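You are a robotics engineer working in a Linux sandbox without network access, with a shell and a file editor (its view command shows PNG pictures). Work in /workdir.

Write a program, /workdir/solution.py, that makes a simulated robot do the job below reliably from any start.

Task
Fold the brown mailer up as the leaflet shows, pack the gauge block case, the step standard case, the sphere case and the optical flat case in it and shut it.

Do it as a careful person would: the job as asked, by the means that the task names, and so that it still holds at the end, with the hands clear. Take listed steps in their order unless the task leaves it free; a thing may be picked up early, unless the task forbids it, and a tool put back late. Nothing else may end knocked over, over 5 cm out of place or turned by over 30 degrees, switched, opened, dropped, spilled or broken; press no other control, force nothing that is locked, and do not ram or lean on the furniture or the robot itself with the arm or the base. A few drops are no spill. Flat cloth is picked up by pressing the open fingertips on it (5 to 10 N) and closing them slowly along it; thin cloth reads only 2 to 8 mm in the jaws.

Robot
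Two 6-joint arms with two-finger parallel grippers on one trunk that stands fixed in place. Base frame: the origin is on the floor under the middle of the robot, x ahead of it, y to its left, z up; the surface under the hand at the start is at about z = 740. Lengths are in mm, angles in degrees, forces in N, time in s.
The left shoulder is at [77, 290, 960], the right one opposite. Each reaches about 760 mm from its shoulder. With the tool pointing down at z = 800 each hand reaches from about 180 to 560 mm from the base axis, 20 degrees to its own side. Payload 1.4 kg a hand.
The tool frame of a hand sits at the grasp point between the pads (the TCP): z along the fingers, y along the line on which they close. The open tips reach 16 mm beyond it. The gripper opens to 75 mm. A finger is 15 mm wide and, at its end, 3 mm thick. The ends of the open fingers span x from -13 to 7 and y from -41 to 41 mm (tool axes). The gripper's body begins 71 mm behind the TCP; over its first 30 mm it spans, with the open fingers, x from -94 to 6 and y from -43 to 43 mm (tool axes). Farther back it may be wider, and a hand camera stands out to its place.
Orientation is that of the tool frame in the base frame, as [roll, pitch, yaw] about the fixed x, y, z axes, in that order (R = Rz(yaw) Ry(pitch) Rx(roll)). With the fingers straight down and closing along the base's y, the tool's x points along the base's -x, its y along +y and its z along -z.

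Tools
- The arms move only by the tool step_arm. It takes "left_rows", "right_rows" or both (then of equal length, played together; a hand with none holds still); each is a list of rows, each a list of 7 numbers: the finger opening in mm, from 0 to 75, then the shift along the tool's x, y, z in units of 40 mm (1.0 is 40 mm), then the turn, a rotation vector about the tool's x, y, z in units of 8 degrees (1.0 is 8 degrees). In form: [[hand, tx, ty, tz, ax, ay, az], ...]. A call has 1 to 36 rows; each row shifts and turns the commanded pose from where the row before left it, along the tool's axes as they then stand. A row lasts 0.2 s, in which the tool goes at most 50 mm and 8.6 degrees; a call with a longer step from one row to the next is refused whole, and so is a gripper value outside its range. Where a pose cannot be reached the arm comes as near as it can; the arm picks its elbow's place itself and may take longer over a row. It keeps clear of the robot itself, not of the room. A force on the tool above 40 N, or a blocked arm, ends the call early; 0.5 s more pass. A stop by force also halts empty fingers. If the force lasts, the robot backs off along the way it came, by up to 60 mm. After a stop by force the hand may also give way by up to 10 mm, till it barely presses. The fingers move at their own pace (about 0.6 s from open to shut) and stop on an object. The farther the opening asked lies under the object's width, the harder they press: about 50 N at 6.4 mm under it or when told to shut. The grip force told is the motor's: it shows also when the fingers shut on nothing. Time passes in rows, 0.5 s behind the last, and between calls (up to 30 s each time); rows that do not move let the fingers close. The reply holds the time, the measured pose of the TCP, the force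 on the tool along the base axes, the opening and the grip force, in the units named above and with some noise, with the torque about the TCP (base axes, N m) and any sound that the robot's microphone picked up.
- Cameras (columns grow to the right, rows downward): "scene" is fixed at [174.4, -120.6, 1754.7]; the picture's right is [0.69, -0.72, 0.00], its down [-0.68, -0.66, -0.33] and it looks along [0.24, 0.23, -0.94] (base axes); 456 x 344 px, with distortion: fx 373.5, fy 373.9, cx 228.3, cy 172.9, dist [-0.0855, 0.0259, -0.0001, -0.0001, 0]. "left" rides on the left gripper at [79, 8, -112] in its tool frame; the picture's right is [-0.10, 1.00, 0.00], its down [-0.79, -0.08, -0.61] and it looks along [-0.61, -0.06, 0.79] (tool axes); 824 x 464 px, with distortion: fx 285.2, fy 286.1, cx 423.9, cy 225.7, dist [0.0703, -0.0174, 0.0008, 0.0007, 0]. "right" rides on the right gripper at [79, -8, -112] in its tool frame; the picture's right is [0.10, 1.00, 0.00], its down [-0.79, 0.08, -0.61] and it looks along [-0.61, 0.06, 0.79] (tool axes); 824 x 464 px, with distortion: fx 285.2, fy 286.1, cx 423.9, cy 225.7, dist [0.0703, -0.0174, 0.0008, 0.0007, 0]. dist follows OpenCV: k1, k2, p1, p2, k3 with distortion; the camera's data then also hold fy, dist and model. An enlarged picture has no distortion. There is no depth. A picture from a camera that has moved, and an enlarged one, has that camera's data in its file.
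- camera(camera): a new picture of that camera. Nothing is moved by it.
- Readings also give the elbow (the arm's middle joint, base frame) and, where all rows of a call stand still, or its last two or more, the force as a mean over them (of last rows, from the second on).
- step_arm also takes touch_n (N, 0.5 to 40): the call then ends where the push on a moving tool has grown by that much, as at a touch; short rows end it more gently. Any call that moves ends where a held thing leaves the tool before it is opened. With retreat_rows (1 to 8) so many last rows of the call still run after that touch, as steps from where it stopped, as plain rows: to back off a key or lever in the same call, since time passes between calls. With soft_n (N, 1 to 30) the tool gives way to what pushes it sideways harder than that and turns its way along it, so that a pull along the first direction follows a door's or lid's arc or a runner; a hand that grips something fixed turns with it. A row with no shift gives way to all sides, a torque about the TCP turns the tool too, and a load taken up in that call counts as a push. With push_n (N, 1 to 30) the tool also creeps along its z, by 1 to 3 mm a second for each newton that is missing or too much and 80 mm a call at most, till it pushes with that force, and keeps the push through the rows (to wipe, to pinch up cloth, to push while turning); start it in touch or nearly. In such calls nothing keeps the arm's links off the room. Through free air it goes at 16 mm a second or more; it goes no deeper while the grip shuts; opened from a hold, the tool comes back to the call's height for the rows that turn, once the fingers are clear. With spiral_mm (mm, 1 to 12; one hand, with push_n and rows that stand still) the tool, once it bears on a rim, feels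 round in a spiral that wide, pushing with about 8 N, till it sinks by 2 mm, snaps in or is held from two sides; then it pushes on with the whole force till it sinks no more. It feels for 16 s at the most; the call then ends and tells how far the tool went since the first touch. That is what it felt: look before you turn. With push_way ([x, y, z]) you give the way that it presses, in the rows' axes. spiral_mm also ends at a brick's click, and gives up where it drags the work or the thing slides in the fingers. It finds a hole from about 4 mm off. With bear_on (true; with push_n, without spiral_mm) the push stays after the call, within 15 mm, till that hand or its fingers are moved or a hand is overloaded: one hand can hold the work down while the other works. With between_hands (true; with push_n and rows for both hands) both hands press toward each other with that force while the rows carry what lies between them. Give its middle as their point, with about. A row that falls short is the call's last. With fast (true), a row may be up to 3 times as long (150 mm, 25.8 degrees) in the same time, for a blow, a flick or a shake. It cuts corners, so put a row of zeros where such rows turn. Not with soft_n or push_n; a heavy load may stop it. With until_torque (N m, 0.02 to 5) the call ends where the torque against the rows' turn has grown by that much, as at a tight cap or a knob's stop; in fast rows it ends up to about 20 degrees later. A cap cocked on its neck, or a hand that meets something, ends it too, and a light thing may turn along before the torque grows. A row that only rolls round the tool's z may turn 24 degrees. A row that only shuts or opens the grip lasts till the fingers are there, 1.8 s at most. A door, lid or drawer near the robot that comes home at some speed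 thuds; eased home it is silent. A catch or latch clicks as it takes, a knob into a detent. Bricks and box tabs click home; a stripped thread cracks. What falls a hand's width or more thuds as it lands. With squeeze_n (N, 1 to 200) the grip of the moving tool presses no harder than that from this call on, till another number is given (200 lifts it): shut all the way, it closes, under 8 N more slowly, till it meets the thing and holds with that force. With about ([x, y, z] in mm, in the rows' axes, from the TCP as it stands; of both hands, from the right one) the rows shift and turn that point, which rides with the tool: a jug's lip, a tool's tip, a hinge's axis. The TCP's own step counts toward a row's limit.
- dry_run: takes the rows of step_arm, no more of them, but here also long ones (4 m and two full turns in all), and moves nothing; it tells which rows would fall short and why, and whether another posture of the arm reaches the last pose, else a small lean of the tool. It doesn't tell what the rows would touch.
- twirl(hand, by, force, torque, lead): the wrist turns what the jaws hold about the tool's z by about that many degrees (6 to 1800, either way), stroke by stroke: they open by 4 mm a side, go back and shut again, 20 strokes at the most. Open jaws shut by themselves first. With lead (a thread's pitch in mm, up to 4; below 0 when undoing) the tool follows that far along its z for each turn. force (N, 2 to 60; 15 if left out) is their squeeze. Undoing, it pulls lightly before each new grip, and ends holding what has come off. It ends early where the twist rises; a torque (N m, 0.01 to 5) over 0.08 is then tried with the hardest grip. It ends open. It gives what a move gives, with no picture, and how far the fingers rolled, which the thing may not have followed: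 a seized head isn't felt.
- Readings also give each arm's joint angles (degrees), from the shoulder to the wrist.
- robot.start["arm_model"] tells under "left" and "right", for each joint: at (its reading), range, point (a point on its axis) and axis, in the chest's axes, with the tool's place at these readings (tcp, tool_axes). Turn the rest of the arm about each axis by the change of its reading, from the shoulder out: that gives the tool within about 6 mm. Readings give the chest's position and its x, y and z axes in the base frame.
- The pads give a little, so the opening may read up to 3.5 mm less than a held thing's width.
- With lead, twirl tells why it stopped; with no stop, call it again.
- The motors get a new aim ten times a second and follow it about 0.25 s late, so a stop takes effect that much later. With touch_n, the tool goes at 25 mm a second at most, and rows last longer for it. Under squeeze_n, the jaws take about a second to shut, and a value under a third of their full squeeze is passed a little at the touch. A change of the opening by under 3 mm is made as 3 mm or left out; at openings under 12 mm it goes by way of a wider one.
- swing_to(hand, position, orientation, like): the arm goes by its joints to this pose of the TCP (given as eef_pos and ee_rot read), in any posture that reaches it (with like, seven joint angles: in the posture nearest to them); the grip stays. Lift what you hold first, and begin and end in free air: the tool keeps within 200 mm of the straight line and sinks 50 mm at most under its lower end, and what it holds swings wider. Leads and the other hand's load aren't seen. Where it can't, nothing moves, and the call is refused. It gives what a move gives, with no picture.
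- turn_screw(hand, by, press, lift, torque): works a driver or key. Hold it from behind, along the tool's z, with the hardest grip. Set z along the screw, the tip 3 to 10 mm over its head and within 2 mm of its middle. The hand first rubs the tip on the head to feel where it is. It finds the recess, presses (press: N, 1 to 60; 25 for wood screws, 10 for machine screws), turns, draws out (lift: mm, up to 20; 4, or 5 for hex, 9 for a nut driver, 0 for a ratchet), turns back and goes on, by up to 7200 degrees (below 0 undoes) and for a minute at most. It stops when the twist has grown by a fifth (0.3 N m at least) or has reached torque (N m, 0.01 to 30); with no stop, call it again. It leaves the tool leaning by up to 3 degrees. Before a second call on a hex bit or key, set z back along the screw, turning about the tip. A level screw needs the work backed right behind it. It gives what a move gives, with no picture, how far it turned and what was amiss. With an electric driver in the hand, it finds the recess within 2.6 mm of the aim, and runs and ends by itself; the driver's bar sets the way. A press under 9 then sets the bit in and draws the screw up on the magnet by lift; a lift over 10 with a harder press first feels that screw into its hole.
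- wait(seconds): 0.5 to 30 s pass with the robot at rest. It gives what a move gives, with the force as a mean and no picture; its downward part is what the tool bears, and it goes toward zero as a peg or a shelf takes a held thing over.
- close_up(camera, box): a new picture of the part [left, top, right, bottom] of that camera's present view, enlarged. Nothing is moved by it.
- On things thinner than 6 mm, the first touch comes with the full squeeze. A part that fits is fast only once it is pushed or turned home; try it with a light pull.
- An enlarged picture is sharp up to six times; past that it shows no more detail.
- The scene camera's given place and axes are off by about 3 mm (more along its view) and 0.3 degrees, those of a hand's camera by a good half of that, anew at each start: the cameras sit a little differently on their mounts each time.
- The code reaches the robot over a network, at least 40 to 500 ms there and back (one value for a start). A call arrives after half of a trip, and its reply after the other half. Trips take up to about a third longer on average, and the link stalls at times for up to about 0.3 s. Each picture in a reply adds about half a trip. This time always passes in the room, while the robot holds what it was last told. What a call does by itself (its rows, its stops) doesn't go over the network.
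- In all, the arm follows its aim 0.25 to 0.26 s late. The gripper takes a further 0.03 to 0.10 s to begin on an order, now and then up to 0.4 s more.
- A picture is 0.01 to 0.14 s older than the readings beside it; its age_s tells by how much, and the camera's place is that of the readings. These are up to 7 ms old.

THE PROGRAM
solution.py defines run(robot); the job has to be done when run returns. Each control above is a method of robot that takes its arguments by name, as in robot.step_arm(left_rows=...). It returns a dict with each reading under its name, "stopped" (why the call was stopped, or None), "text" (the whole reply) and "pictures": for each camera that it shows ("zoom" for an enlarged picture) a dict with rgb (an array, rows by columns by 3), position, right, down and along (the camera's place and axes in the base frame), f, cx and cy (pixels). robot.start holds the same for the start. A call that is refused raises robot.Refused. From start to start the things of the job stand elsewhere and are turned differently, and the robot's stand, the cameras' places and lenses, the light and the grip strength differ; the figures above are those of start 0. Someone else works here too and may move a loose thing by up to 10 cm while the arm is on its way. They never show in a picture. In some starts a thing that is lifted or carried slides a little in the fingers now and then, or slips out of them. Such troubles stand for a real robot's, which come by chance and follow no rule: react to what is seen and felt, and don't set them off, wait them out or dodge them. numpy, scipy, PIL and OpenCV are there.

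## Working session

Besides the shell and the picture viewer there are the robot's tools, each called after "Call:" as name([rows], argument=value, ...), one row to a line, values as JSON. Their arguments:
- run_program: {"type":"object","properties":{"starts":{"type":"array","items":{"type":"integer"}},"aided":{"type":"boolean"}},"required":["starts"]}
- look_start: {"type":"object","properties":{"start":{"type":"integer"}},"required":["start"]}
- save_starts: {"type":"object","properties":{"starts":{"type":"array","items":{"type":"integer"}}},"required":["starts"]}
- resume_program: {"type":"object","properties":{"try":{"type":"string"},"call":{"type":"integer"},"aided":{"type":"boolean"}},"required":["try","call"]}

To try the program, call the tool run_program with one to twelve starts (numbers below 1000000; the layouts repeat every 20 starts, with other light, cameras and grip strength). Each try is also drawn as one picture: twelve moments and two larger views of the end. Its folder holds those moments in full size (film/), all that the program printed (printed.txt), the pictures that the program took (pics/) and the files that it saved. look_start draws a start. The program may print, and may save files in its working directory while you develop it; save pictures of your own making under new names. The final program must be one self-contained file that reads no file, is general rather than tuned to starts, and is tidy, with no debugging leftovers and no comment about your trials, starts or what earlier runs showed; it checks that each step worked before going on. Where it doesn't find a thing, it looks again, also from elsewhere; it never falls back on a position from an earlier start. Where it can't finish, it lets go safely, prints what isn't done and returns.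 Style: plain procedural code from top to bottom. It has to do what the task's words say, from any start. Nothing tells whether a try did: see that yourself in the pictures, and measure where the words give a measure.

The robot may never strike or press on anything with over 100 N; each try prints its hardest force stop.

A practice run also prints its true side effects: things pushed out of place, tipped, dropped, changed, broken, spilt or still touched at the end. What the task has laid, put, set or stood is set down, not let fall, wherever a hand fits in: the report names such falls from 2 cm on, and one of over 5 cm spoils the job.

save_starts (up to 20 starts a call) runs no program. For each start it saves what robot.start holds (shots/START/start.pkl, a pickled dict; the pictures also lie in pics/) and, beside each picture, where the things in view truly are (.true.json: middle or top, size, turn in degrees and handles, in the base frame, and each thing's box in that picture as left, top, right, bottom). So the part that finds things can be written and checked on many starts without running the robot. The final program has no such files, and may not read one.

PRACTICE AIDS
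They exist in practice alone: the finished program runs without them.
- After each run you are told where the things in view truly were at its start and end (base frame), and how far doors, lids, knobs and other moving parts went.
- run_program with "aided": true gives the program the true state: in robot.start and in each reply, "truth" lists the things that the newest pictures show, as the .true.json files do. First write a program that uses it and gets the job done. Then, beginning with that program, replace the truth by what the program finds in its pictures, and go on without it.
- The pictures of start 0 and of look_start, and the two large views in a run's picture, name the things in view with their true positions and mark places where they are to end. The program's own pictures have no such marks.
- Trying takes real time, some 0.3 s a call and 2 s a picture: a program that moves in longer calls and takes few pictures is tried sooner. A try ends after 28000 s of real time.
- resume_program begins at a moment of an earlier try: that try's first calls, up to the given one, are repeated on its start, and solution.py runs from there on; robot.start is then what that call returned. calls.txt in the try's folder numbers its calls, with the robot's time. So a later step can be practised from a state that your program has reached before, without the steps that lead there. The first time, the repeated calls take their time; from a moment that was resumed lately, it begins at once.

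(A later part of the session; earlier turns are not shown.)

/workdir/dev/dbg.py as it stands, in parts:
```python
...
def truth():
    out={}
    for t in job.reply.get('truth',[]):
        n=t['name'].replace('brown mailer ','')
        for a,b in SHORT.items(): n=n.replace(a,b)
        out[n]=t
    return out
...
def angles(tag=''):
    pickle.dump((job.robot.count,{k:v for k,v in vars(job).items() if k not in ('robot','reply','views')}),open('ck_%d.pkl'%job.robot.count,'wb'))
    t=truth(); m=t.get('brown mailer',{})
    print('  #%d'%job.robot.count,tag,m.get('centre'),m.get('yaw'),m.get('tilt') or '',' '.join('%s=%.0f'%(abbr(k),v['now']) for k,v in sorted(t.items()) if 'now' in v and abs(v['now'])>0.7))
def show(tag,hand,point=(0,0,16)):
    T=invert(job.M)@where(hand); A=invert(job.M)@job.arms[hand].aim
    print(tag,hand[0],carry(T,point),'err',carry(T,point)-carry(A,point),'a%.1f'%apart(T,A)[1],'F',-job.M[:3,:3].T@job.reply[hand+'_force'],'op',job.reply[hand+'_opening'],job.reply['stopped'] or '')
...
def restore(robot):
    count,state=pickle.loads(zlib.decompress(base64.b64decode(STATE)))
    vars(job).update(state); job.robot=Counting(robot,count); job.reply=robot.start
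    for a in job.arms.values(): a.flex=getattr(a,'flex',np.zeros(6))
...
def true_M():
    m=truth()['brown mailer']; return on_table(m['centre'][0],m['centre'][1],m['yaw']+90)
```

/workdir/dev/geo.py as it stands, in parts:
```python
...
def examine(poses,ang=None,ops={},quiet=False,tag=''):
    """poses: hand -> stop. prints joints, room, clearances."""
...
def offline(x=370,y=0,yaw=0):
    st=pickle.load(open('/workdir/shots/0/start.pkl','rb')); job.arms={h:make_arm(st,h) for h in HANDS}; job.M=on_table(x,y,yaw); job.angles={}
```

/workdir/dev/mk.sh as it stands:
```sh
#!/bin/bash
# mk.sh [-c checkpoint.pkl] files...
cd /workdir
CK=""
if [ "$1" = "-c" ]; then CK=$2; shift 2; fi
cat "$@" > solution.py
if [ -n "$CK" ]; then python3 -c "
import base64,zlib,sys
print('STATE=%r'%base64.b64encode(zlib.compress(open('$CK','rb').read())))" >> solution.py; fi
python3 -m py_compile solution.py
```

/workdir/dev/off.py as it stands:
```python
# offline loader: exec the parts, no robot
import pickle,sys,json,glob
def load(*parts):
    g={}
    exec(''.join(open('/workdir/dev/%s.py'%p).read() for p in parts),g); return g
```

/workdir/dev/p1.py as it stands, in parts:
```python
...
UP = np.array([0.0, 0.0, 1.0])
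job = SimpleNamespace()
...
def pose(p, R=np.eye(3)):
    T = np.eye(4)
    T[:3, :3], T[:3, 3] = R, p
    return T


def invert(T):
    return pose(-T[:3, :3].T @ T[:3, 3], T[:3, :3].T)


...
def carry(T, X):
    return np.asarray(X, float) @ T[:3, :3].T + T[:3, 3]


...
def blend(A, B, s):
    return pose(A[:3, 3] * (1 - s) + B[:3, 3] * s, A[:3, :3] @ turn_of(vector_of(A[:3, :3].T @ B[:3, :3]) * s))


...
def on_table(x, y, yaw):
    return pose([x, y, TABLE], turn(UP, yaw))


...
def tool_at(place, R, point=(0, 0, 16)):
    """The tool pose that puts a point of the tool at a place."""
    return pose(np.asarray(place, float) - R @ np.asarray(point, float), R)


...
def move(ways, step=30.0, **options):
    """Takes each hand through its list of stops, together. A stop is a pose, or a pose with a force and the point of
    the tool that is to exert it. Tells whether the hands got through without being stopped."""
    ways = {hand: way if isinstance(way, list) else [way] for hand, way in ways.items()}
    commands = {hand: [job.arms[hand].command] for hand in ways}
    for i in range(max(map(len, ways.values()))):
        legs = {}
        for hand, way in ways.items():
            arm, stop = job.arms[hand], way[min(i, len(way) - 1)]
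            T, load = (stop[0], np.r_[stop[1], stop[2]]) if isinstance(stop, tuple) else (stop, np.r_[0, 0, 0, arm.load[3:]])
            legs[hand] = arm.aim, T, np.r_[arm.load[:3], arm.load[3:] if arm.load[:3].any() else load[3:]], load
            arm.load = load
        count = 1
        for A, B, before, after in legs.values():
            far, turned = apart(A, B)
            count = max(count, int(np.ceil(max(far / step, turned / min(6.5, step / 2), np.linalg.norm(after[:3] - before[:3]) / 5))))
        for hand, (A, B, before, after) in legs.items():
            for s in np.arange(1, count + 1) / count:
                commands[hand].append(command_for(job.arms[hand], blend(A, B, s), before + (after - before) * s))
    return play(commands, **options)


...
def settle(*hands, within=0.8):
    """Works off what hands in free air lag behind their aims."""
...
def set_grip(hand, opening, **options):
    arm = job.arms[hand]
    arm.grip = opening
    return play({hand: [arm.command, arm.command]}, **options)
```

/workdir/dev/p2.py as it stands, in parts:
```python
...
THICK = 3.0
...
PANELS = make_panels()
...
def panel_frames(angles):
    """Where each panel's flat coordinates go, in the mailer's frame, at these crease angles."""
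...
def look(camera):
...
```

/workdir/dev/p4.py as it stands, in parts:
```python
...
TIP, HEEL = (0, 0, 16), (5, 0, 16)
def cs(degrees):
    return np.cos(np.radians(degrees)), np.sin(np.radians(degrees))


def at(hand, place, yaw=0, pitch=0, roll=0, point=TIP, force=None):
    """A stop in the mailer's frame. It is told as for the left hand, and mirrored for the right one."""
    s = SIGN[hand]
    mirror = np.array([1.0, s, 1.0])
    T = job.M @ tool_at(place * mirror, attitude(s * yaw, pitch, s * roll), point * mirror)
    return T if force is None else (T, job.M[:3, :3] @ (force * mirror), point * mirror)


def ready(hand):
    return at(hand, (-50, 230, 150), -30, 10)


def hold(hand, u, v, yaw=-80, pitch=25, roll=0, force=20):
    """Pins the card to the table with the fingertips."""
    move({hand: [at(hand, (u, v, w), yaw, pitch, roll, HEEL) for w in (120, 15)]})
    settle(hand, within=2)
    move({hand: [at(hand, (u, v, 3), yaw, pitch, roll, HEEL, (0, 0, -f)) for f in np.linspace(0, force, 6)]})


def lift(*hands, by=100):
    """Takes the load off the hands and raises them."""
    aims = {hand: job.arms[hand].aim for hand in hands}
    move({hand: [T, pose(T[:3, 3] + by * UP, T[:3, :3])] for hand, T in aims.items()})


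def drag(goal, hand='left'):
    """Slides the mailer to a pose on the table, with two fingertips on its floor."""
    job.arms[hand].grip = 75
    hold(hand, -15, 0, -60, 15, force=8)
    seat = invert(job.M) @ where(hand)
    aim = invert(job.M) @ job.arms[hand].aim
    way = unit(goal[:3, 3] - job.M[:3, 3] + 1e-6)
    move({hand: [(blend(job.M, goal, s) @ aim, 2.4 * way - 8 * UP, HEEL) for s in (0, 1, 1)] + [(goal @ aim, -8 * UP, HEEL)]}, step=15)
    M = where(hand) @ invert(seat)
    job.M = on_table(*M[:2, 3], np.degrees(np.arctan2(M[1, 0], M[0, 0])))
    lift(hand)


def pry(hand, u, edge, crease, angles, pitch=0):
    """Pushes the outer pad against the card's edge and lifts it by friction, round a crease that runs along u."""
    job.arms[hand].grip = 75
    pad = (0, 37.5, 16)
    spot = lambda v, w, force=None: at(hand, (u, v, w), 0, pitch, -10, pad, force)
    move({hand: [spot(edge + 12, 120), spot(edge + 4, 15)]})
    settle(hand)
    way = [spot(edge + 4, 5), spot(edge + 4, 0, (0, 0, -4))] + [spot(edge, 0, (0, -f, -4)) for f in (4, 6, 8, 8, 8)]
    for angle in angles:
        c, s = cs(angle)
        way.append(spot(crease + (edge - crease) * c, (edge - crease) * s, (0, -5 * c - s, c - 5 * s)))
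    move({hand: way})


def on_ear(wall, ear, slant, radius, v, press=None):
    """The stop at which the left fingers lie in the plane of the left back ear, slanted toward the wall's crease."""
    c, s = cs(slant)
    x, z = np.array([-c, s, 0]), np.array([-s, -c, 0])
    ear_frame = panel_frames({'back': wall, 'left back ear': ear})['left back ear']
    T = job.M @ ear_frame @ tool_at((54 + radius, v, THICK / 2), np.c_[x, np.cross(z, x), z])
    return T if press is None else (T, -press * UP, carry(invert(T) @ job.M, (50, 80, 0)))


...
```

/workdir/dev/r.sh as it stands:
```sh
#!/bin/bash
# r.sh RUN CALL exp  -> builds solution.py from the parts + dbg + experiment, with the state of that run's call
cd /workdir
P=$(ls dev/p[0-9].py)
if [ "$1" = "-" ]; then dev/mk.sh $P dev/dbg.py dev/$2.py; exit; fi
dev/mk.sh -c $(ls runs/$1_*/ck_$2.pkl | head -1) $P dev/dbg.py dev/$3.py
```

View /workdir/runs/027_start0/film.png

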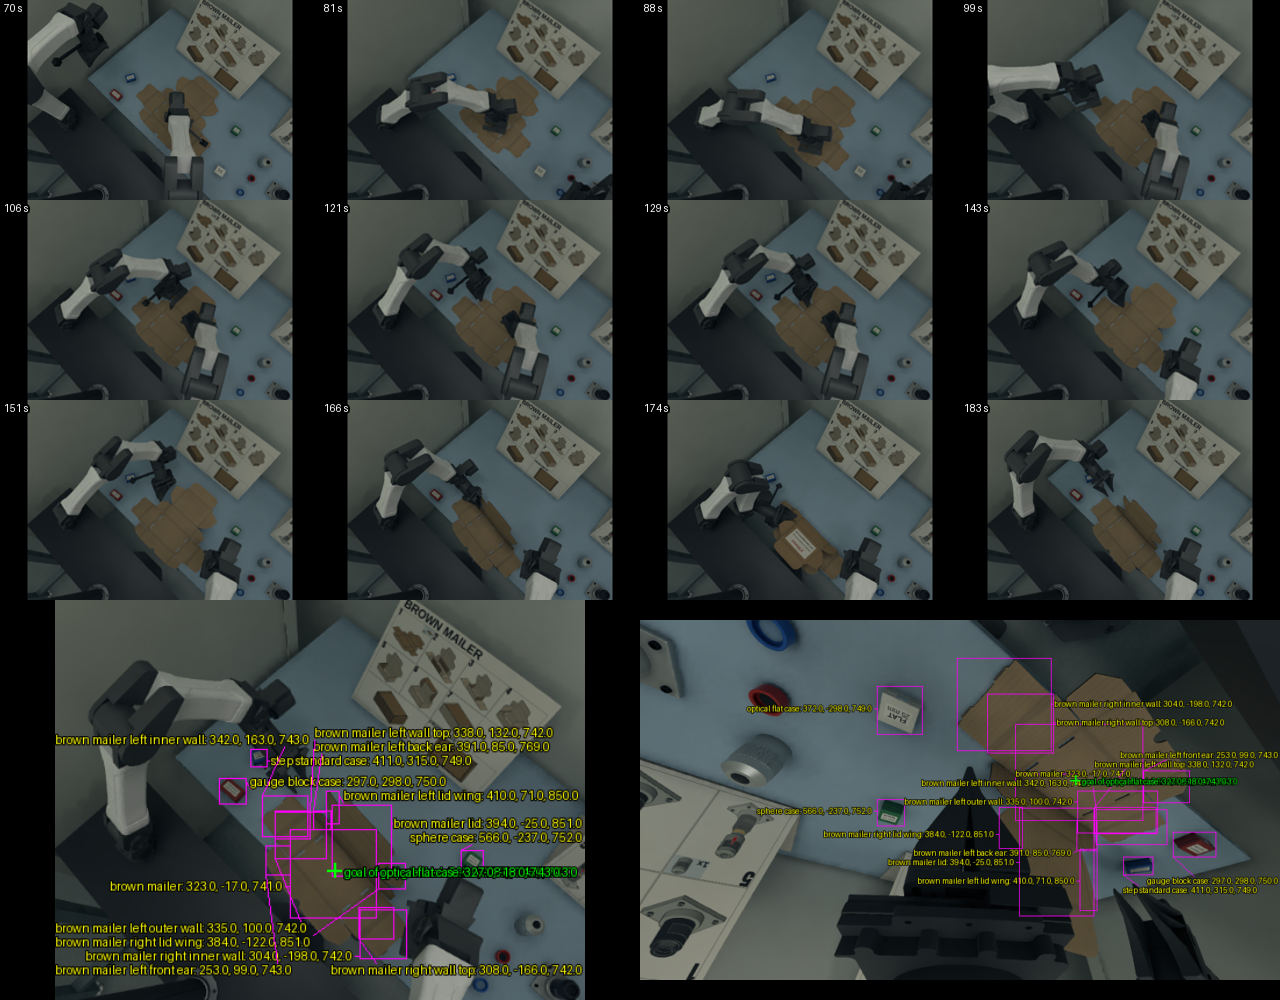

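```bash
cd /workdir; python3 - <<'E'
import cv2,numpy as np
a=cv2.imread('runs/027_start0/film/10_174s.png'); b=cv2.imread('runs/027_start0/pics/129_scene.png'); c=cv2.imread('runs/027_start0/pics/123_scene.png')
print(a.shape,b.shape)
f=lambda im,box:cv2.resize((255*(im[box[1]:box[3],box[0]:box[2]]/255.)**0.55).astype(np.uint8),(600,600),interpolation=cv2.INTER_CUBIC)
s=a.shape[1]/456
cv2.imwrite('/tmp/x.png',np.hstack([f(c,(110,110,330,330)),f(b,(110,110,330,330))]))
E
```

```text
(400, 640, 3) (344, 456, 3)
```

View /tmp/x.png

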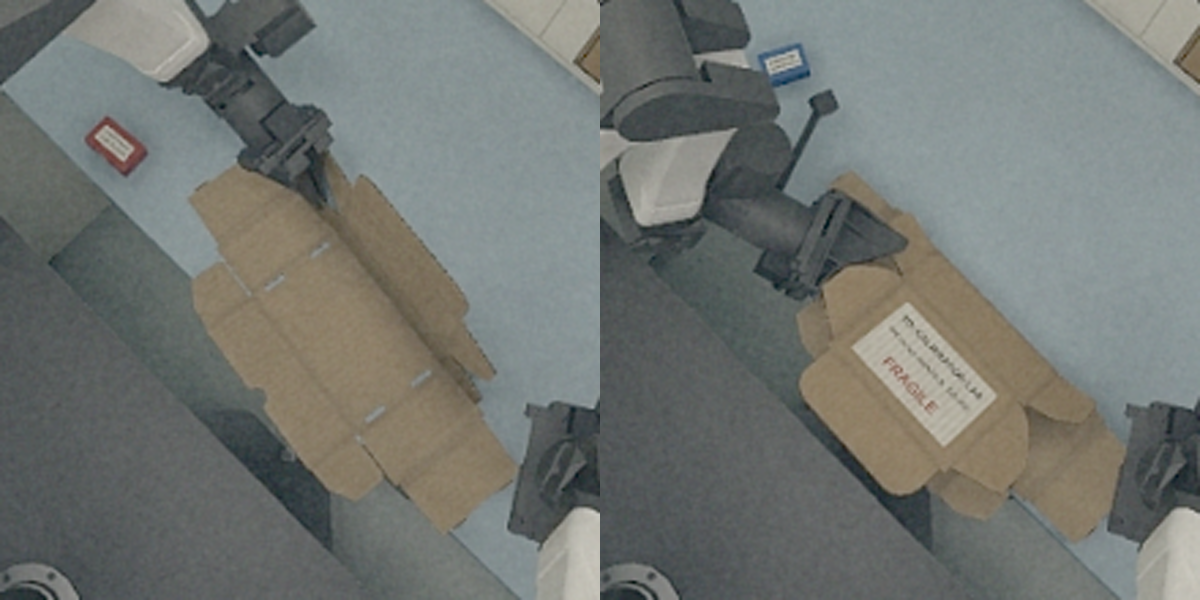

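```bash
cd /workdir
cat > /tmp/a.py <<'E'
import sys; sys.path.insert(0,'/workdir/dev')
from off import *; globals().update(load('p1','p2','p4','dbg','geo'))
def handle(wall,th,gam,beta,r,v,cam=1):
    s=1 if wall=='back' else -1
    c,sn=cs(beta); z=np.array([-s*sn,-c,0]); x=cam*np.array([-s*c,sn,0]); R=np.c_[x,np.cross(z,x),z]
    ang={wall:th,'left '+wall+' ear':gam}
    return job.M@panel_frames(ang)['left '+wall+' ear']@tool_at([s*(54+r),v,1.5],R),ang
for wall,Ms in (('front',[(415,0,0),(415,-25,0)]),):
  for M in Ms:
    offline(*M)
    for b in (25,35):
      for th,gam in ((0,55),(0,62),(40,55),(60,50),(75,45)):
        T,ang=handle(wall,th,gam,b,25,108,-1); ang['back']=80
        examine({'left':T},ang,{'left':3},tag='%s S1 b%d th%d g%d'%(M,b,th,gam))
    for th,gam in ((22,40),(30,40),(38,35),(90,0),(148,-14)):
        T,ang=handle(wall,th,gam,28,35,112); ang['back']=80
        examine({'left':T},ang,{'left':3},tag='%s %s th%d g%d'%(wall,M,th,gam))
E
python3 /tmp/a.py
```

```text
(415, 0, 0) S1 b25 th0 g55 l q[22, 22, 149, -29, 70, 37] room 26 off 6/1 tab 24 x 181 {'left front ear': 0} |
(415, 0, 0) S1 b25 th0 g62 l q[26, 19, 146, -20, 78, 36] room 29 off 6/1 tab 27 x 181 {'left front ear': 0} |
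(415, 0, 0) S1 b25 th40 g55 l q[15, 41, 105, 36, 57, 34] room 52 off 6/1 tab 33 x 275 {'left front ear': 0} |
(415, 0, 0) S1 b25 th60 g50 l q[11, 58, 82, 61, 49, 32] room 27 off 6/1 tab 14 x 327 {'left front ear': 0, 'left back ear': 7, 'left inner': 11} |
(415, 0, 0) S1 b25 th75 g45 l q[9, 71, 67, 78, 44, 32] room 10 off 7/1 tab -9 x 364 {'left front ear': 0, 'left back ear': 1, 'left outer': 4, 'left top': 2, 'left inner': 0} |
(415, 0, 0) S1 b35 th0 g55 l q[26, 23, 157, -47, 80, 42] room 18 off 7/1 tab 23 x 166 {'left front ear': 0} |
(415, 0, 0) S1 b35 th0 g62 l q[30, 19, 154, -36, 87, 41] room 21 off 7/1 tab 25 x 166 {'left front ear': 0} |
(415, 0, 0) S1 b35 th40 g55 l q[17, 33, 116, 22, 63, 41] room 59 off 6/1 tab 35 x 253 {'left front ear': 0} |
(415, 0, 0) S1 b35 th60 g50 l q[13, 49, 95, 47, 55, 40] room 41 off 6/1 tab 31 x 305 {'left front ear': 0} |
(415, 0, 0) S1 b35 th75 g45 l q[10, 61, 80, 64, 49, 41] room 24 off 6/1 tab 11 x 346 {'left front ear': 0, 'left back ear': 7, 'left inner': 8} |
front (415, 0, 0) th22 g40 l q[24, 19, 159, -32, 58, -118] room -15 off 3/6 tab 33 x 211 {'left front ear': 0} |
front (415, 0, 0) th30 g40 l q[22, 17, 151, -14, 54, -118] room -16 off 2/6 tab 38 x 223 {'left front ear': 0} |
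front (415, 0, 0) th38 g35 l q[18, 19, 147, -7, 47, -118] room -9 off 3/4 tab 38 x 232 {'left front ear': 0} |
front (415, 0, 0) th90 g0 l q[9, 30, 131, 3, 29, -71] room 27 off 6/1 tab 7 x 313 {'left front ear': 0} |
front (415, 0, 0) th148 g-14 l q[7, 61, 80, 61, 27, -49] room 25 off 6/1 tab 17 x 331 {'left front ear': 0, 'left wing': 9} |
(415, -25, 0) S1 b25 th0 g55 l q[27, 23, 147, -29, 73, 41] room 28 off 7/1 tab 24 x 181 {'left front ear': 0} |
(415, -25, 0) S1 b25 th0 g62 l q[30, 21, 143, -20, 81, 40] room 32 off 7/1 tab 27 x 181 {'left front ear': 0} |
(415, -25, 0) S1 b25 th40 g55 l q[18, 42, 103, 34, 57, 38] room 54 off 6/1 tab 33 x 275 {'left front ear': 0} |
(415, -25, 0) S1 b25 th60 g50 l q[15, 59, 82, 59, 48, 37] room 29 off 6/1 tab 14 x 327 {'left front ear': 0, 'left back ear': 7, 'left inner': 11} |
(415, -25, 0) S1 b25 th75 g45 l q[12, 71, 66, 76, 42, 36] room 12 off 7/1 tab -9 x 364 {'left front ear': 0, 'left back ear': 1, 'left outer': 4, 'left top': 2, 'left inner': 0} |
(415, -25, 0) S1 b35 th0 g55 l q[31, 24, 155, -46, 83, 46] room 20 off 7/1 tab 23 x 166 {'left front ear': 0} |
(415, -25, 0) S1 b35 th0 g62 l q[35, 20, 151, -35, 90, 44] room 24 off 7/1 tab 25 x 166 {'left front ear': 0} |
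(415, -25, 0) S1 b35 th40 g55 l q[21, 34, 114, 21, 63, 45] room 61 off 6/1 tab 35 x 253 {'left front ear': 0} |
(415, -25, 0) S1 b35 th60 g50 l q[16, 49, 94, 45, 54, 45] room 43 off 6/1 tab 31 x 305 {'left front ear': 0} |
(415, -25, 0) S1 b35 th75 g45 l q[14, 61, 79, 62, 48, 45] room 26 off 6/1 tab 11 x 346 {'left front ear': 0, 'left back ear': 7, 'left inner': 8} |
front (415, -25, 0) th22 g40 l q[30, 20, 157, -34, 61, -118] room 0 off 6/1 tab 33 x 211 {'left front ear': 0} |
front (415, -25, 0) th30 g40 l q[27, 18, 150, -18, 56, -118] room -1 off 6/1 tab 38 x 223 {'left front ear': 0} |
front (415, -25, 0) th38 g35 l q[23, 20, 146, -12, 49, -115] room 3 off 6/1 tab 38 x 232 {'left front ear': 0} |
front (415, -25, 0) th90 g0 l q[13, 30, 132, -6, 30, -63] room 28 off 6/1 tab 7 x 313 {'left front ear': 0} |
front (415, -25, 0) th148 g-14 l q[11, 60, 82, 55, 26, -42] room 24 off 6/1 tab 17 x 331 {'left front ear': 0, 'left wing': 9} |
```

```bash
cd /workdir; python3 - <<'E'
s=open('/tmp/a.py').read()
s=s[:s.index("for wall,Ms")]+'''
wall='front'
for M in [(415,-30,6),(415,-45,0),(415,-10,10)]:
    offline(*M)
    for th,gam in ((0,55),(60,50)):
        T,ang=handle(wall,th,gam,30,25,108,-1); ang['back']=80
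        examine({'left':T},ang,{'left':3},tag='%s S1 th%d g%d'%(M,th,gam))
    for th,gam in ((28,40),(28,30),(50,20),(90,0),(148,-14)):
        T,ang=handle(wall,th,gam,28,35,112); ang['back']=80
        examine({'left':T},ang,{'left':3},tag='%s %s th%d g%d'%(wall,M,th,gam))
'''
open('/tmp/a.py','w').write(s)
E
python3 /tmp/a.py
```

```text
(415, -30, 6) S1 th0 g55 l q[35, 22, 153, -40, 87, 52] room 22 off 7/1 tab 24 x 157 {'left front ear': 0} |
(415, -30, 6) S1 th60 g50 l q[16, 49, 98, 41, 50, 50] room 47 off 6/1 tab 24 x 300 {'left front ear': 0, 'left back ear': 12} |
front (415, -30, 6) th28 g40 l q[35, 18, 155, -30, 65, -106] room 12 off 7/1 tab 37 x 203 {'left front ear': 0} |
front (415, -30, 6) th28 g30 l q[33, 26, 162, -54, 62, -98] room 13 off 7/1 tab 32 x 196 {'left front ear': 0} |
front (415, -30, 6) th50 g20 l q[25, 23, 154, -38, 47, -84] room 21 off 7/1 tab 32 x 222 {'left front ear': 0} |
front (415, -30, 6) th90 g0 l q[17, 28, 141, -25, 35, -48] room 33 off 6/1 tab 7 x 292 {'left front ear': 0} |
front (415, -30, 6) th148 g-14 l q[11, 53, 97, 33, 25, -27] room 23 off 6/1 tab 17 x 305 {'left front ear': 0, 'left wing': 9} |
(415, -45, 0) S1 th0 g55 l q[32, 24, 149, -37, 81, 46] room 26 off 7/1 tab 24 x 173 {'left front ear': 0} |
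(415, -45, 0) S1 th60 g50 l q[18, 54, 87, 50, 50, 44] room 38 off 6/1 tab 24 x 316 {'left front ear': 0, 'left back ear': 12} |
front (415, -45, 0) th28 g40 l q[32, 20, 150, -23, 59, -114] room 4 off 6/1 tab 37 x 219 {'left front ear': 0} |
front (415, -45, 0) th28 g30 l q[30, 26, 157, -45, 55, -106] room 12 off 7/1 tab 32 x 212 {'left front ear': 0} |
front (415, -45, 0) th50 g20 l q[23, 25, 147, -27, 42, -93] room 25 off 6/1 tab 32 x 239 {'left front ear': 0} |
front (415, -45, 0) th90 g0 l q[17, 31, 132, -12, 32, -57] room 30 off 6/1 tab 7 x 313 {'left front ear': 0} |
front (415, -45, 0) th148 g-14 l q[13, 60, 83, 49, 25, -36] room 23 off 6/1 tab 17 x 331 {'left front ear': 0, 'left wing': 9} |
(415, -10, 10) S1 th0 g55 l q[35, 20, 157, -42, 89, 55] room 18 off 7/1 tab 24 x 148 {'left front ear': 0} |
(415, -10, 10) S1 th60 g50 l q[14, 45, 105, 36, 50, 52] room 48 off 6/1 tab 24 x 291 {'left front ear': 0, 'left back ear': 12} |
front (415, -10, 10) th28 g40 l q[35, 16, 159, -34, 67, -102] room 16 off 7/1 tab 37 x 193 {'left front ear': 0} |
front (415, -10, 10) th28 g30 l q[34, 26, 166, -60, 65, -94] room 9 off 7/1 tab 32 x 186 {'left front ear': 0} |
front (415, -10, 10) th50 g20 l q[24, 22, 159, -44, 49, -81] room 16 off 7/1 tab 32 x 212 {'left front ear': 0} |
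front (415, -10, 10) th90 g0 l q[15, 26, 147, -31, 36, -45] room 28 off 6/1 tab 7 x 279 {'left front ear': 0} |
front (415, -10, 10) th148 g-14 l q[9, 49, 105, 26, 25, -24] room 23 off 6/1 tab 17 x 288 {'left front ear': 0, 'left wing': 9} |
```

```bash
cd /workdir; python3 - <<'E'
s=open('/workdir/dev/p4.py').read()
s=s[:s.index("def on_ear")]+'''def on_ear(wall, angle, ear, slant, camera, press=None):
    """The stop at which the left fingers lie in the plane of a wall's left ear, slanted toward the wall's crease.
    The camera is on the crease's side (1) or on the far side (-1)."""
    out, (c, s) = PANELS[wall][2][0], cs(slant)
    x, z = camera * np.array([-out * c, s, 0]), np.array([-out * s, -c, 0])
    radius = 35 if slant * camera > 0 else 25
    frame = job.M @ panel_frames({wall: angle, f'left {wall} ear': ear})[f'left {wall} ear']
    T = frame @ tool_at((out * (54 + radius), 110, THICK / 2), np.c_[x, np.cross(z, x), z])
    return T if press is None else (T, -press * UP, carry(invert(T) @ job.M, (out * 50, 80, 0)))


def beside(T, v, w):
    return pose(T[:3, 3] + job.M[:3, :3] @ (0, v, w), T[:3, :3])


def grip_ear(T):
    """Scoops an ear up with the lower finger and takes it by its faces."""
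    job.arms['left'].grip = 36
    move({'left': [beside(T, 50, 80), beside(T, 40, 4)]})
    settle('left')
    move({'left': [beside(T, 20, 2), beside(T, 0, 1)]}, step=10)
    settle('left')
    set_grip('left', 0)


def let_go_ear():
    T = job.arms['left'].aim
    move({'left': T})
    set_grip('left', 30)
    move({'left': [beside(T, 40, 8), beside(T, 60, 80)]})
'''
s=s.replace("hold(hand, -15, 0, -60, 15, force=8)","hold(hand, -15, 0, -45, 30, force=8)")
open('/workdir/dev/p4.py','w').write(s)
E
cat > dev/e14.py <<'E'
def run(robot):
    restore(robot)
    job.M=true_M()
    move({'left':ready('left')})
    drag(on_table(438,-27,2)); look('left'); angles('dragged')
    move({'left':ready('left')})
    job.M=true_M()
    hold('right',-77,70)
    pry('left',-77,134,85,(5,10,15,22,30,40,50,55)); angles('pried')
    move({'left':[at('left',(-77,150,60),0,0,-10,(0,37.5,16))]}); angles('released')
    grip_ear(on_ear('front',0,55,30,-1)); show('grip','left'); look('left'); angles()
    lift('right'); move({'right':ready('right')})
    move({'left':[on_ear('front',th,55-th/10,30,-1,5) for th in (0,10,20,30,40,50,62,62)]}); show('up','left'); angles()
    move({'left':[on_ear('front',th,40,30,-1,3) for th in (45,35,27)]}); angles()
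    let_go_ear(); look('left'); angles('s1')
    job.M=true_M()
    move({'left':blend(job.arms['left'].aim,beside(on_ear('front',27,30,28,1),60,100),0.5)})
    grip_ear(on_ear('front',27,30,28,1)); show('grip','left'); look('left'); angles()
    for ths in ((30,45,70),(90,),(110,130),(140,),(150,150),(130,110,95,85)):
        way=[on_ear('front',th,np.interp(th,(27,90,150),(30,0,-14)),28,1,np.interp(th,(21,150),(5,8))) for th in ths]
        move({'left':way}); show(str(ths),'left'); angles()
    let_go_ear(); look('left'); angles('s2')
E
dev/r.sh 027 109 e14
```

```text
(no output)
```

Call:
resume_program(try="027_start0", call=109, aided=true)

```text
start 0: the program ran to its end; ended at 283 s after 57 calls; force stops 1, the hardest at 40 N; side effects: none; picture: runs/028_start0/film.png
truly, at the start (base frame, mm): brown mailer middle [403.0, 18.0, 741.0], turned -92.0 degrees; gauge block case middle [297.0, 298.0, 750.0], turned -86.0 degrees; brown mailer inside top [407.0, 18.0, 743.0], turned -92.0 degrees; step standard case middle [411.0, 315.0, 749.0], turned 153.0 degrees; sphere case middle [566.0, -237.0, 752.0], turned 96.0 degrees; optical flat case middle [372.0, -298.0, 749.0], turned -82.0 degrees; brown mailer right front ear middle [317.0, -87.0, 741.0], turned to -0.0 degrees (shut 90.0, open 0.0); brown mailer right wall top middle [397.0, -132.0, 741.0], turned to 0.0 degrees (shut 90.0, open 0.0); brown mailer right inner wall middle [395.0, -163.0, 741.0], turned to 0.0 degrees (shut 90.0, open 0.0); brown mailer right outer wall middle [398.0, -99.0, 741.0], turned to -0.0 degrees (shut 90.0, open 0.0); brown mailer left front ear middle [326.0, 130.0, 741.0], turned to -0.0 degrees (shut 90.0, open 0.0); brown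 mailer front wall middle [321.0, 22.0, 741.0], turned to 0.0 degrees (shut 90.0, open 0.0); brown mailer left outer wall middle [408.0, 136.0, 741.0], turned to -0.0 degrees (shut 90.0, open 0.0); brown mailer left wall top middle [410.0, 168.0, 741.0], turned to 0.0 degrees (shut 90.0, open 0.0); brown mailer left inner wall middle [411.0, 200.0, 741.0], turned to 0.0 degrees (shut 90.0, open 0.0); brown mailer right back ear middle [480.0, -94.0, 741.0], turned to 0.0 degrees (shut 90.0, open 0.0)
truly, at the end (base frame, mm): brown mailer middle [414.0, -38.0, 741.0], turned -93.0 degrees; gauge block case middle [297.0, 298.0, 750.0], turned -86.0 degrees; brown mailer inside top [418.0, -38.0, 743.0], turned -93.0 degrees; step standard case middle [411.0, 315.0, 749.0], turned 153.0 degrees; sphere case middle [566.0, -237.0, 752.0], turned 96.0 degrees; optical flat case middle [372.0, -298.0, 749.0], turned -82.0 degrees; brown mailer left inner wall middle [423.0, 144.0, 742.0], turned to 0.0 degrees (shut 90.0, open 0.0); brown mailer left wall top middle [422.0, 112.0, 742.0], turned to 0.1 degrees (shut 90.0, open 0.0); brown mailer left front ear middle [338.0, 75.0, 742.0], turned to 0.0 degrees (shut 90.0, open 0.0); brown mailer left outer wall middle [420.0, 80.0, 741.0], turned to -0.0 degrees (shut 90.0, open 0.0); brown mailer left back ear middle [480.0, 68.0, 768.0], turned to 3.1 degrees (shut 90.0, open 0.0); brown mailer left lid wing middle [510.0, 55.0, 846.0], turned to -16.6 degrees (shut 90.0, open 0.0); brown mailer right lid wing middle [494.0, -140.0, 848.0], turned to 0.1 degrees (shut 90.0, open 0.0); brown mailer right inner wall middle [405.0, -219.0, 742.0], turned to -0.0 degrees (shut 90.0, open 0.0); brown mailer right wall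 top middle [407.0, -187.0, 742.0], turned to 0.0 degrees (shut 90.0, open 0.0); brown mailer right outer wall middle [408.0, -155.0, 742.0], turned to 0.0 degrees (shut 90.0, open 0.0)
truly, parts that move: brown mailer right front ear turns from 90 (shut) to 0 (open) degrees: -0 at the start, -0 to 0.6 on the way, 0.6 at the end; brown mailer right wall top turns from 90 (shut) to 0 (open) degrees: 0 at the start, 0 to 0.1 on the way, 0 at the end; brown mailer right inner wall turns from 90 (shut) to 0 (open) degrees: 0 at the start, 0 to 0 on the way, -0 at the end; brown mailer right outer wall turns from 90 (shut) to 0 (open) degrees: -0 at the start, -0 to 0.9 on the way, 0 at the end; brown mailer left front ear turns from 90 (shut) to 0 (open) degrees: -0 at the start, -0 to 2 on the way, 0 at the end; brown mailer front wall turns from 90 (shut) to 0 (open) degrees: 0 at the start, -0.1 to 5.1 on the way, 0 at the end; brown mailer left outer wall turns from 90 (shut) to 0 (open) degrees: -0 at the start, -0 to 2.3 on the way, -0 at the end; brown mailer left wall top turns from 90 (shut) to 0 (open) degrees: 0 at the start, 0 to 0.1 on the way, 0.1 at the end
  #117 dragged [413.0, -38.0, 741.0] -92.0  back=74 front=1 Lbaear=3 Lwin=-17 Rbaear=-5
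STOPPED 125 stopped in row 3 (left hand): the force on the tool passed its limit at 40 N (the readings are from after the stop); the commanded pose is now the measured one
NOTE 125 stopped in row 3 (left hand) : the force on the tool passed its limit at 40 N (the readings are from after the stop); the commanded pose is now the measured one
  #125 pried [414.0, -37.0, 741.0] -92.0  Lbaear=3
  #126 released [414.0, -37.0, 741.0] -92.0  Rbaear=-5
grip l [-79.   99.5  22.3] err [ 0.   0.1 -0.6] a0.2 F [-0.2  1.   0.1] op 0.0 
  #135  [414.0, -37.0, 741.0] -92.0  Rbaear=-5
up l [-51.  109.3  11.1] err [ -1.9   7.8 -21.3] a4.5 F [ 3.  -0.8 -1.2] op 0.0 
  #138  [413.0, -36.0, 741.0] -93.0  back=74 Lbaear=3 Lwin=-17
  #139  [413.0, -36.0, 741.0] -93.0  back=74 Lbaear=3 Lwin=-17
  #143 s1 [413.0, -36.0, 741.0] -93.0  Lbaear=3 Lwin=-17
grip l [-79.8 106.2  29.7] err [-0.3 -0.5  0.2] a0.1 F [ 0.1  0.3 -0.7] op 0.0 
  #156  [413.0, -36.0, 741.0] -93.0  back=74 Lbaear=3 Lwin=-17
(30, 45, 70) l [-79.1 126.8  11.9] err [-17.   17.1 -23.9] a8.0 F [ 2.6  1.7 -2.5] op 0.0 
  #157  [413.0, -36.0, 742.0] -93.0  back=74 Lbaear=3 Lwin=-17
(90,) l [-67.4 125.6  12.1] err [-13.4  15.6 -24.4] a7.2 F [ 1.4  0.6 -0.9] op 0.0 
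  #158  [413.0, -36.0, 742.0] -93.0  back=74 Lbaear=3 Lwin=-17
(110, 130) l [-36.6 123.   10.1] err [ -2.   13.4 -20.8] a5.8 F [ 0.9  0.8 -1.6] op 0.0 
  #159  [413.0, -36.0, 741.0] -93.0  back=74 Lbaear=3 Lwin=-17
(140,) l [-34.3 122.6   9.5] err [ -3.9  13.1 -18.4] a5.1 F [ 3.2 -0.8 -4.6] op 0.0 
  #160  [413.0, -37.0, 742.0] -93.0  back=74 Lbaear=3 Lwin=-17
(150, 150) l [-31.6 121.3   8.7] err [ -4.9  12.  -15.5] a4.8 F [ 4.2 -0.4 -5.2] op 0.0 
  #161  [414.0, -38.0, 742.0] -93.0  back=74 Lbaear=3 Lwin=-17
(130, 110, 95, 85) l [-69.6 127.1  12.3] err [-13.6  17.1 -24.1] a7.4 F [-0.8 -0.3  1. ] op 0.0 
  #162  [414.0, -38.0, 741.0] -93.0  back=74 Lbaear=3 Lwin=-17
  #166 s2 [414.0, -38.0, 741.0] -93.0  Lbaear=3 Lwin=-17
```

```bash
cd /workdir; python3 - <<'E'
s=open('/workdir/dev/p1.py').read()
s=s.replace("np.linalg.norm(after[:3] - before[:3]) / 5))))","np.linalg.norm(after[:3] - before[:3]) / min(5, step / 3)))))")
open('/workdir/dev/p1.py','w').write(s)
s=open('/workdir/dev/p4.py').read()
s=s.replace("""    move({hand: [at(hand, (u, v, w), yaw, pitch, roll, HEEL) for w in (120, 15)]})
    settle(hand, within=2)
    move({hand: [at(hand, (u, v, 3), yaw, pitch, roll, HEEL, (0, 0, -f)) for f in np.linspace(0, force, 6)]})
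""","""    move({hand: [at(hand, (u, v, w), yaw, pitch, roll, HEEL) for w in (120, 30, 14)]})
    settle(hand, within=2)
    move({hand: [at(hand, (u, v, 3), yaw, pitch, roll, HEEL, (0, 0, -f)) for f in (0, 2)]}, step=3)
    move({hand: at(hand, (u, v, 3), yaw, pitch, roll, HEEL, (0, 0, -force))}, step=12)
""")
s=s.replace("""    move({hand: [spot(edge + 12, 120), spot(edge + 4, 15)]})
    settle(hand)
    way = [spot(edge + 4, 5), spot(edge + 4, 0, (0, 0, -4))] + [spot(edge, 0, (0, -f, -4)) for f in (4, 6, 8, 8, 8)]
""","""    move({hand: [spot(edge + 12, 120), spot(edge + 4, 25), spot(edge + 4, 10)]})
    settle(hand)
    move({hand: [spot(edge + 4, 0), spot(edge + 4, 0, (0, 0, -4))]}, step=3)
    way = [spot(edge, 0, (0, -f, -4)) for f in (2, 4, 6, 8, 8, 8)]
""")
open('/workdir/dev/p4.py','w').write(s)
s=open('/workdir/dev/e14.py').read()
s=s.replace("""    job.M=true_M()
    move({'left':ready('left')})
    drag(on_table(438,-27,2)); look('left'); angles('dragged')
""","")
s=s.replace("angles('released')\n","angles('released')\n    if truth()['left front ear']['now']<8: return\n")
open('/workdir/dev/e14.py','w').write(s)
E
dev/r.sh 028 117 e14
```

```text
(no output)
```

Call:
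resume_program(try="028_start0", call=117, aided=true)

```text
start 0: the program ran to its end; ended at 288 s after 50 calls; force stops 0; side effects: none; picture: runs/029_start0/film.png
truly, at the start (base frame, mm): brown mailer middle [403.0, 18.0, 741.0], turned -92.0 degrees; gauge block case middle [297.0, 298.0, 750.0], turned -86.0 degrees; brown mailer inside top [407.0, 18.0, 743.0], turned -92.0 degrees; step standard case middle [411.0, 315.0, 749.0], turned 153.0 degrees; sphere case middle [566.0, -237.0, 752.0], turned 96.0 degrees; optical flat case middle [372.0, -298.0, 749.0], turned -82.0 degrees; brown mailer right front ear middle [317.0, -87.0, 741.0], turned to -0.0 degrees (shut 90.0, open 0.0); brown mailer right wall top middle [397.0, -132.0, 741.0], turned to 0.0 degrees (shut 90.0, open 0.0); brown mailer right inner wall middle [395.0, -163.0, 741.0], turned to 0.0 degrees (shut 90.0, open 0.0); brown mailer right outer wall middle [398.0, -99.0, 741.0], turned to -0.0 degrees (shut 90.0, open 0.0); brown mailer left front ear middle [326.0, 130.0, 741.0], turned to -0.0 degrees (shut 90.0, open 0.0); brown mailer front wall middle [321.0, 22.0, 741.0], turned to 0.0 degrees (shut 90.0, open 0.0); brown mailer left outer wall middle [408.0, 136.0, 741.0], turned to -0.0 degrees (shut 90.0, open 0.0); brown mailer left wall top middle [410.0, 168.0, 741.0], turned to 0.0 degrees (shut 90.0, open 0.0); brown mailer left inner wall middle [411.0, 200.0, 741.0], turned to 0.0 degrees (shut 90.0, open 0.0); brown mailer right back ear middle [480.0, -94.0, 741.0], turned to 0.0 degrees (shut 90.0, open 0.0)
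truly, at the end (base frame, mm): brown mailer middle [417.0, -53.0, 742.0], turned -94.0 degrees; gauge block case middle [297.0, 298.0, 750.0], turned -86.0 degrees; brown mailer inside top [421.0, -54.0, 743.0], turned -94.0 degrees; step standard case middle [411.0, 315.0, 749.0], turned 153.0 degrees; sphere case middle [566.0, -237.0, 752.0], turned 96.0 degrees; optical flat case middle [372.0, -298.0, 749.0], turned -82.0 degrees; brown mailer left front ear middle [366.0, 59.0, 769.0], turned to 3.3 degrees (shut 90.0, open 0.0); brown mailer left inner wall middle [430.0, 128.0, 743.0], turned to 0.0 degrees (shut 90.0, open 0.0); brown mailer left wall top middle [428.0, 96.0, 742.0], turned to 0.1 degrees (shut 90.0, open 0.0); brown mailer left outer wall middle [425.0, 64.0, 742.0], turned to 0.8 degrees (shut 90.0, open 0.0); brown mailer left back ear middle [486.0, 51.0, 768.0], turned to 3.1 degrees (shut 90.0, open 0.0); brown mailer right inner wall middle [405.0, -235.0, 742.0], turned to 0.1 degrees (shut 90.0, open 0.0); brown mailer left lid wing middle [516.0, 37.0, 846.0], turned to -16.6 degrees (shut 90.0, open 0.0); brown mailer right front ear middle [349.0, -158.0, 768.0], turned to -1.4 degrees (shut 90.0, open 0.0); brown mailer right wall top middle [407.0, -203.0, 742.0], turned to 0.3 degrees (shut 90.0, open 0.0); brown mailer right lid wing middle [497.0, -157.0, 848.0], turned to 0.1 degrees (shut 90.0, open 0.0)
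truly, parts that move: brown mailer right front ear turns from 90 (shut) to 0 (open) degrees: -0 at the start, -1.4 to 0.5 on the way, -1.4 at the end; brown mailer right wall top turns from 90 (shut) to 0 (open) degrees: 0 at the start, 0 to 0.3 on the way, 0.3 at the end; brown mailer right inner wall turns from 90 (shut) to 0 (open) degrees: 0 at the start, 0 to 0.1 on the way, 0.1 at the end; brown mailer right outer wall turns from 90 (shut) to 0 (open) degrees: -0 at the start, -0 to 0.2 on the way, 0 at the end; brown mailer left front ear turns from 90 (shut) to 0 (open) degrees: -0 at the start, -8.5 to 55.6 on the way, 3.3 at the end; brown mailer front wall turns from 90 (shut) to 0 (open) degrees: 0 at the start, 0 to 138.5 on the way, 76.2 at the end; brown mailer left outer wall turns from 90 (shut) to 0 (open) degrees: -0 at the start, -0 to 1.4 on the way, 0.8 at the end; brown mailer left wall top turns from 90 (shut) to 0 (open) degrees: 0 at the start, 0 to 0.1 on the way, 0.1 at the end
  #127 pried [413.0, -38.0, 742.0] -92.0  Lbaear=3 Lfrear=55
  #128 released [413.0, -38.0, 742.0] -92.0  Lbaear=3 Lfrear=27
grip l [-76.3 101.1  22.4] err [ 2.7  1.7 -0.5] a0.8 F [ 0.3 -3.  -1.6] op 2.2 
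  #136  [414.0, -39.0, 742.0] -93.0  Lfrear=55 Rbaear=-5
up l [-41.9  97.5  33.7] err [ 7.3 -3.9  1.3] a2.1 F [ 0.2 -2.  -9.2] op 2.2 
  #139  [415.0, -48.0, 744.0] -95.0 1 back=74 front=61 Lbaear=3 Lfrear=47 Lout=1 Lwin=-17
  #140  [413.0, -49.0, 741.0] -95.0  back=74 front=26 Lbaear=3 Lfrear=38 Lout=1 Lwin=-17
  #144 s1 [410.0, -50.0, 741.0] -94.0  Lbaear=3 Lfrear=28 Lwin=-17
grip l [-79.6 106.3  29.7] err [-0.  -0.3  0.1] a0.2 F [ 0.1  0.  -0.5] op 2.2 
  #157  [410.0, -51.0, 742.0] -94.0 1 back=73 front=26 Lbaear=3 Lfrear=30
(30, 45, 70) l [-61.  108.3  37.3] err [ 1.  -1.3  1.5] a1.9 F [ 0.9 -0.8 -7.6] op 2.2 
  #158  [411.0, -53.0, 743.0] -94.0 1 back=73 front=68 Lbaear=3 Lfrear=11 Lout=1 Lwin=-17
(90,) l [-51.7 109.2  38.5] err [ 2.3 -0.8  2. ] a2.2 F [ 2.9 -1.3 -9. ] op 2.2 
  #159  [411.0, -53.0, 743.0] -94.0 1 back=73 front=88 Lbaear=3 Lfrear=1 Lout=1 Lwin=-17
(110, 130) l [-30.8 106.8  33.4] err [ 3.8 -2.9  2.5] a1.9 F [-2.9 -2.4 -9.1] op 2.2 
  #160  [412.0, -54.0, 742.0] -94.0  back=73 front=129 Lbaear=3 Lfrear=-7 Lout=1 Lwin=-17
(140,) l [-26.1 108.   30.6] err [ 4.4 -1.5  2.8] a3.0 F [  5.3  -0.7 -11.9] op 2.2 
  #161  [412.0, -54.0, 741.0] -93.0  back=73 front=137 Lbaear=3 Lfrear=-8 Lout=1 Lwin=-17
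(150, 150) l [ -9.4 100.9  29.8] err [17.3 -8.3  5.6] a9.4 F [  4.1  -1.2 -12.2] op 2.6 
  #162  [430.0, -61.0, 742.0] -93.0  back=73 front=138 Lbaear=3 Lfrear=-7 Lout=1 Lwin=-17
(130, 110, 95, 85) l [-45.9 108.4  38.9] err [10.1 -1.6  2.4] a3.8 F [-2.   0.4 -5.4] op 2.2 
  #163  [422.0, -53.0, 742.0] -94.0  back=73 front=81 Lbaear=3 Lfrear=3 Lout=1 Lwin=-17 Rfrear=-1
  #167 s2 [417.0, -53.0, 742.0] -94.0  Lbaear=3 Lfrear=3 Lout=1 Lwin=-17 Rfrear=-1
```

```bash
cd /workdir
cat >> dev/p4.py <<'E'


def behind_ear(hand, wall, angle, ear, push=True, radius=34, height=14):
    """The stop at which the fingertips bear on the outer face of an ear."""
    out = PANELS[wall][2][0]
    frame = panel_frames({wall: angle, f'left {wall} ear': ear})[f'left {wall} ear']
    roll = out * np.interp(ear, (0, 90, 160), (-30, 0, 12))
    force = frame[:3, 2] * (0.8 + ear / 66) if push else None
    return at(hand, carry(frame, (out * (54 + height), 85 + radius, -3.5)), -90, 45, roll, TIP, force)
E
cat > /tmp/a.py <<'E'
import sys; sys.path.insert(0,'/workdir/dev')
from off import *; globals().update(load('p1','p2','p4','dbg','geo'))
offline(400,0,0)
for wall in ('back','front'):
    for g in (-15,0,45,90,130,165):
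        ang={'back':73,'front':75,'left %s ear'%wall:g}
        examine({'left':behind_ear('left',wall,74,g),'right':at('right',(0,25,3),-90,25,0,HEEL,(0,0,-18))},ang,{'right':60},tag='%s %d'%(wall,g))
E
python3 /tmp/a.py
```

```text
back -15 l q[10, 81, 33, 88, 40, -77] room -1 off 6/2 tab 13 x 454 {'left back ear': 0, 'left wing': 0} | r q[35, 43, 97, 25, 69, -52] room 59 off 69/12 tab 24 x 312 {} | hands 86 cmd 114
back 0 l q[10, 76, 42, 84, 40, -77] room 3 off 7/2 tab 15 x 446 {'left back ear': 0, 'left wing': -1} | r q[35, 43, 97, 25, 69, -52] room 59 off 69/12 tab 24 x 312 {} | hands 84 cmd 112
back 45 l q[12, 51, 85, 47, 43, -73] room 39 off 10/3 tab 24 x 403 {'left back ear': -1, 'left wing': -1} | r q[35, 43, 97, 25, 69, -52] room 59 off 69/12 tab 24 x 312 {} | hands 68 cmd 89
back 90 l q[17, 37, 109, 18, 47, -67] room 43 off 15/3 tab 30 x 377 {'left back ear': 2, 'left wing': 10} | r q[35, 43, 97, 25, 69, -52] room 59 off 69/12 tab 24 x 312 {} | hands 47 cmd 65
back 130 l q[21, 36, 114, 5, 50, -63] room 48 off 24/4 tab 28 x 366 {'left back ear': 4, 'left wing': 9} | r q[35, 43, 97, 25, 69, -52] room 59 off 69/12 tab 24 x 312 {} | hands 24 cmd 43
back 165 l q[23, 37, 114, -2, 53, -62] room 51 off 30/5 tab 23 x 369 {'back': 10, 'lid': 11, 'left back ear': 6, 'left wing': 0} | r q[35, 43, 97, 25, 69, -52] room 59 off 69/12 tab 24 x 312 {} | hands 9 cmd 32
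front -15 l q[24, 25, 162, -53, 59, -66] room 13 off 11/1 tab 13 x 215 {'left front ear': -1} | r q[35, 43, 97, 25, 69, -52] room 59 off 69/12 tab 24 x 312 {} | hands 86 cmd 150
front 0 l q[23, 25, 161, -50, 58, -67] room 14 off 14/1 tab 15 x 224 {'left front ear': 1} | r q[35, 43, 97, 25, 69, -52] room 59 off 69/12 tab 24 x 312 {} | hands 84 cmd 148
front 45 l q[19, 22, 142, -15, 52, -67] room 33 off 18/3 tab 24 x 280 {'left front ear': 0} | r q[35, 43, 97, 25, 69, -52] room 59 off 69/12 tab 24 x 312 {} | hands 68 cmd 109
front 90 l q[19, 30, 123, 9, 47, -63] room 44 off 15/3 tab 30 x 327 {'left front ear': 2} | r q[35, 43, 97, 25, 69, -52] room 59 off 69/12 tab 24 x 312 {} | hands 47 cmd 70
front 130 l q[22, 34, 116, 15, 46, -59] room 42 off 14/4 tab 28 x 322 {'left front ear': 3} | r q[35, 43, 97, 25, 69, -52] room 59 off 69/12 tab 24 x 312 {} | hands 24 cmd 48
front 165 l q[24, 36, 114, 18, 44, -56] room 41 off 21/6 tab 23 x 303 {'front': 10, 'left front ear': 5} | r q[35, 43, 97, 25, 69, -52] room 59 off 69/12 tab 24 x 312 {} | hands 9 cmd 49
```

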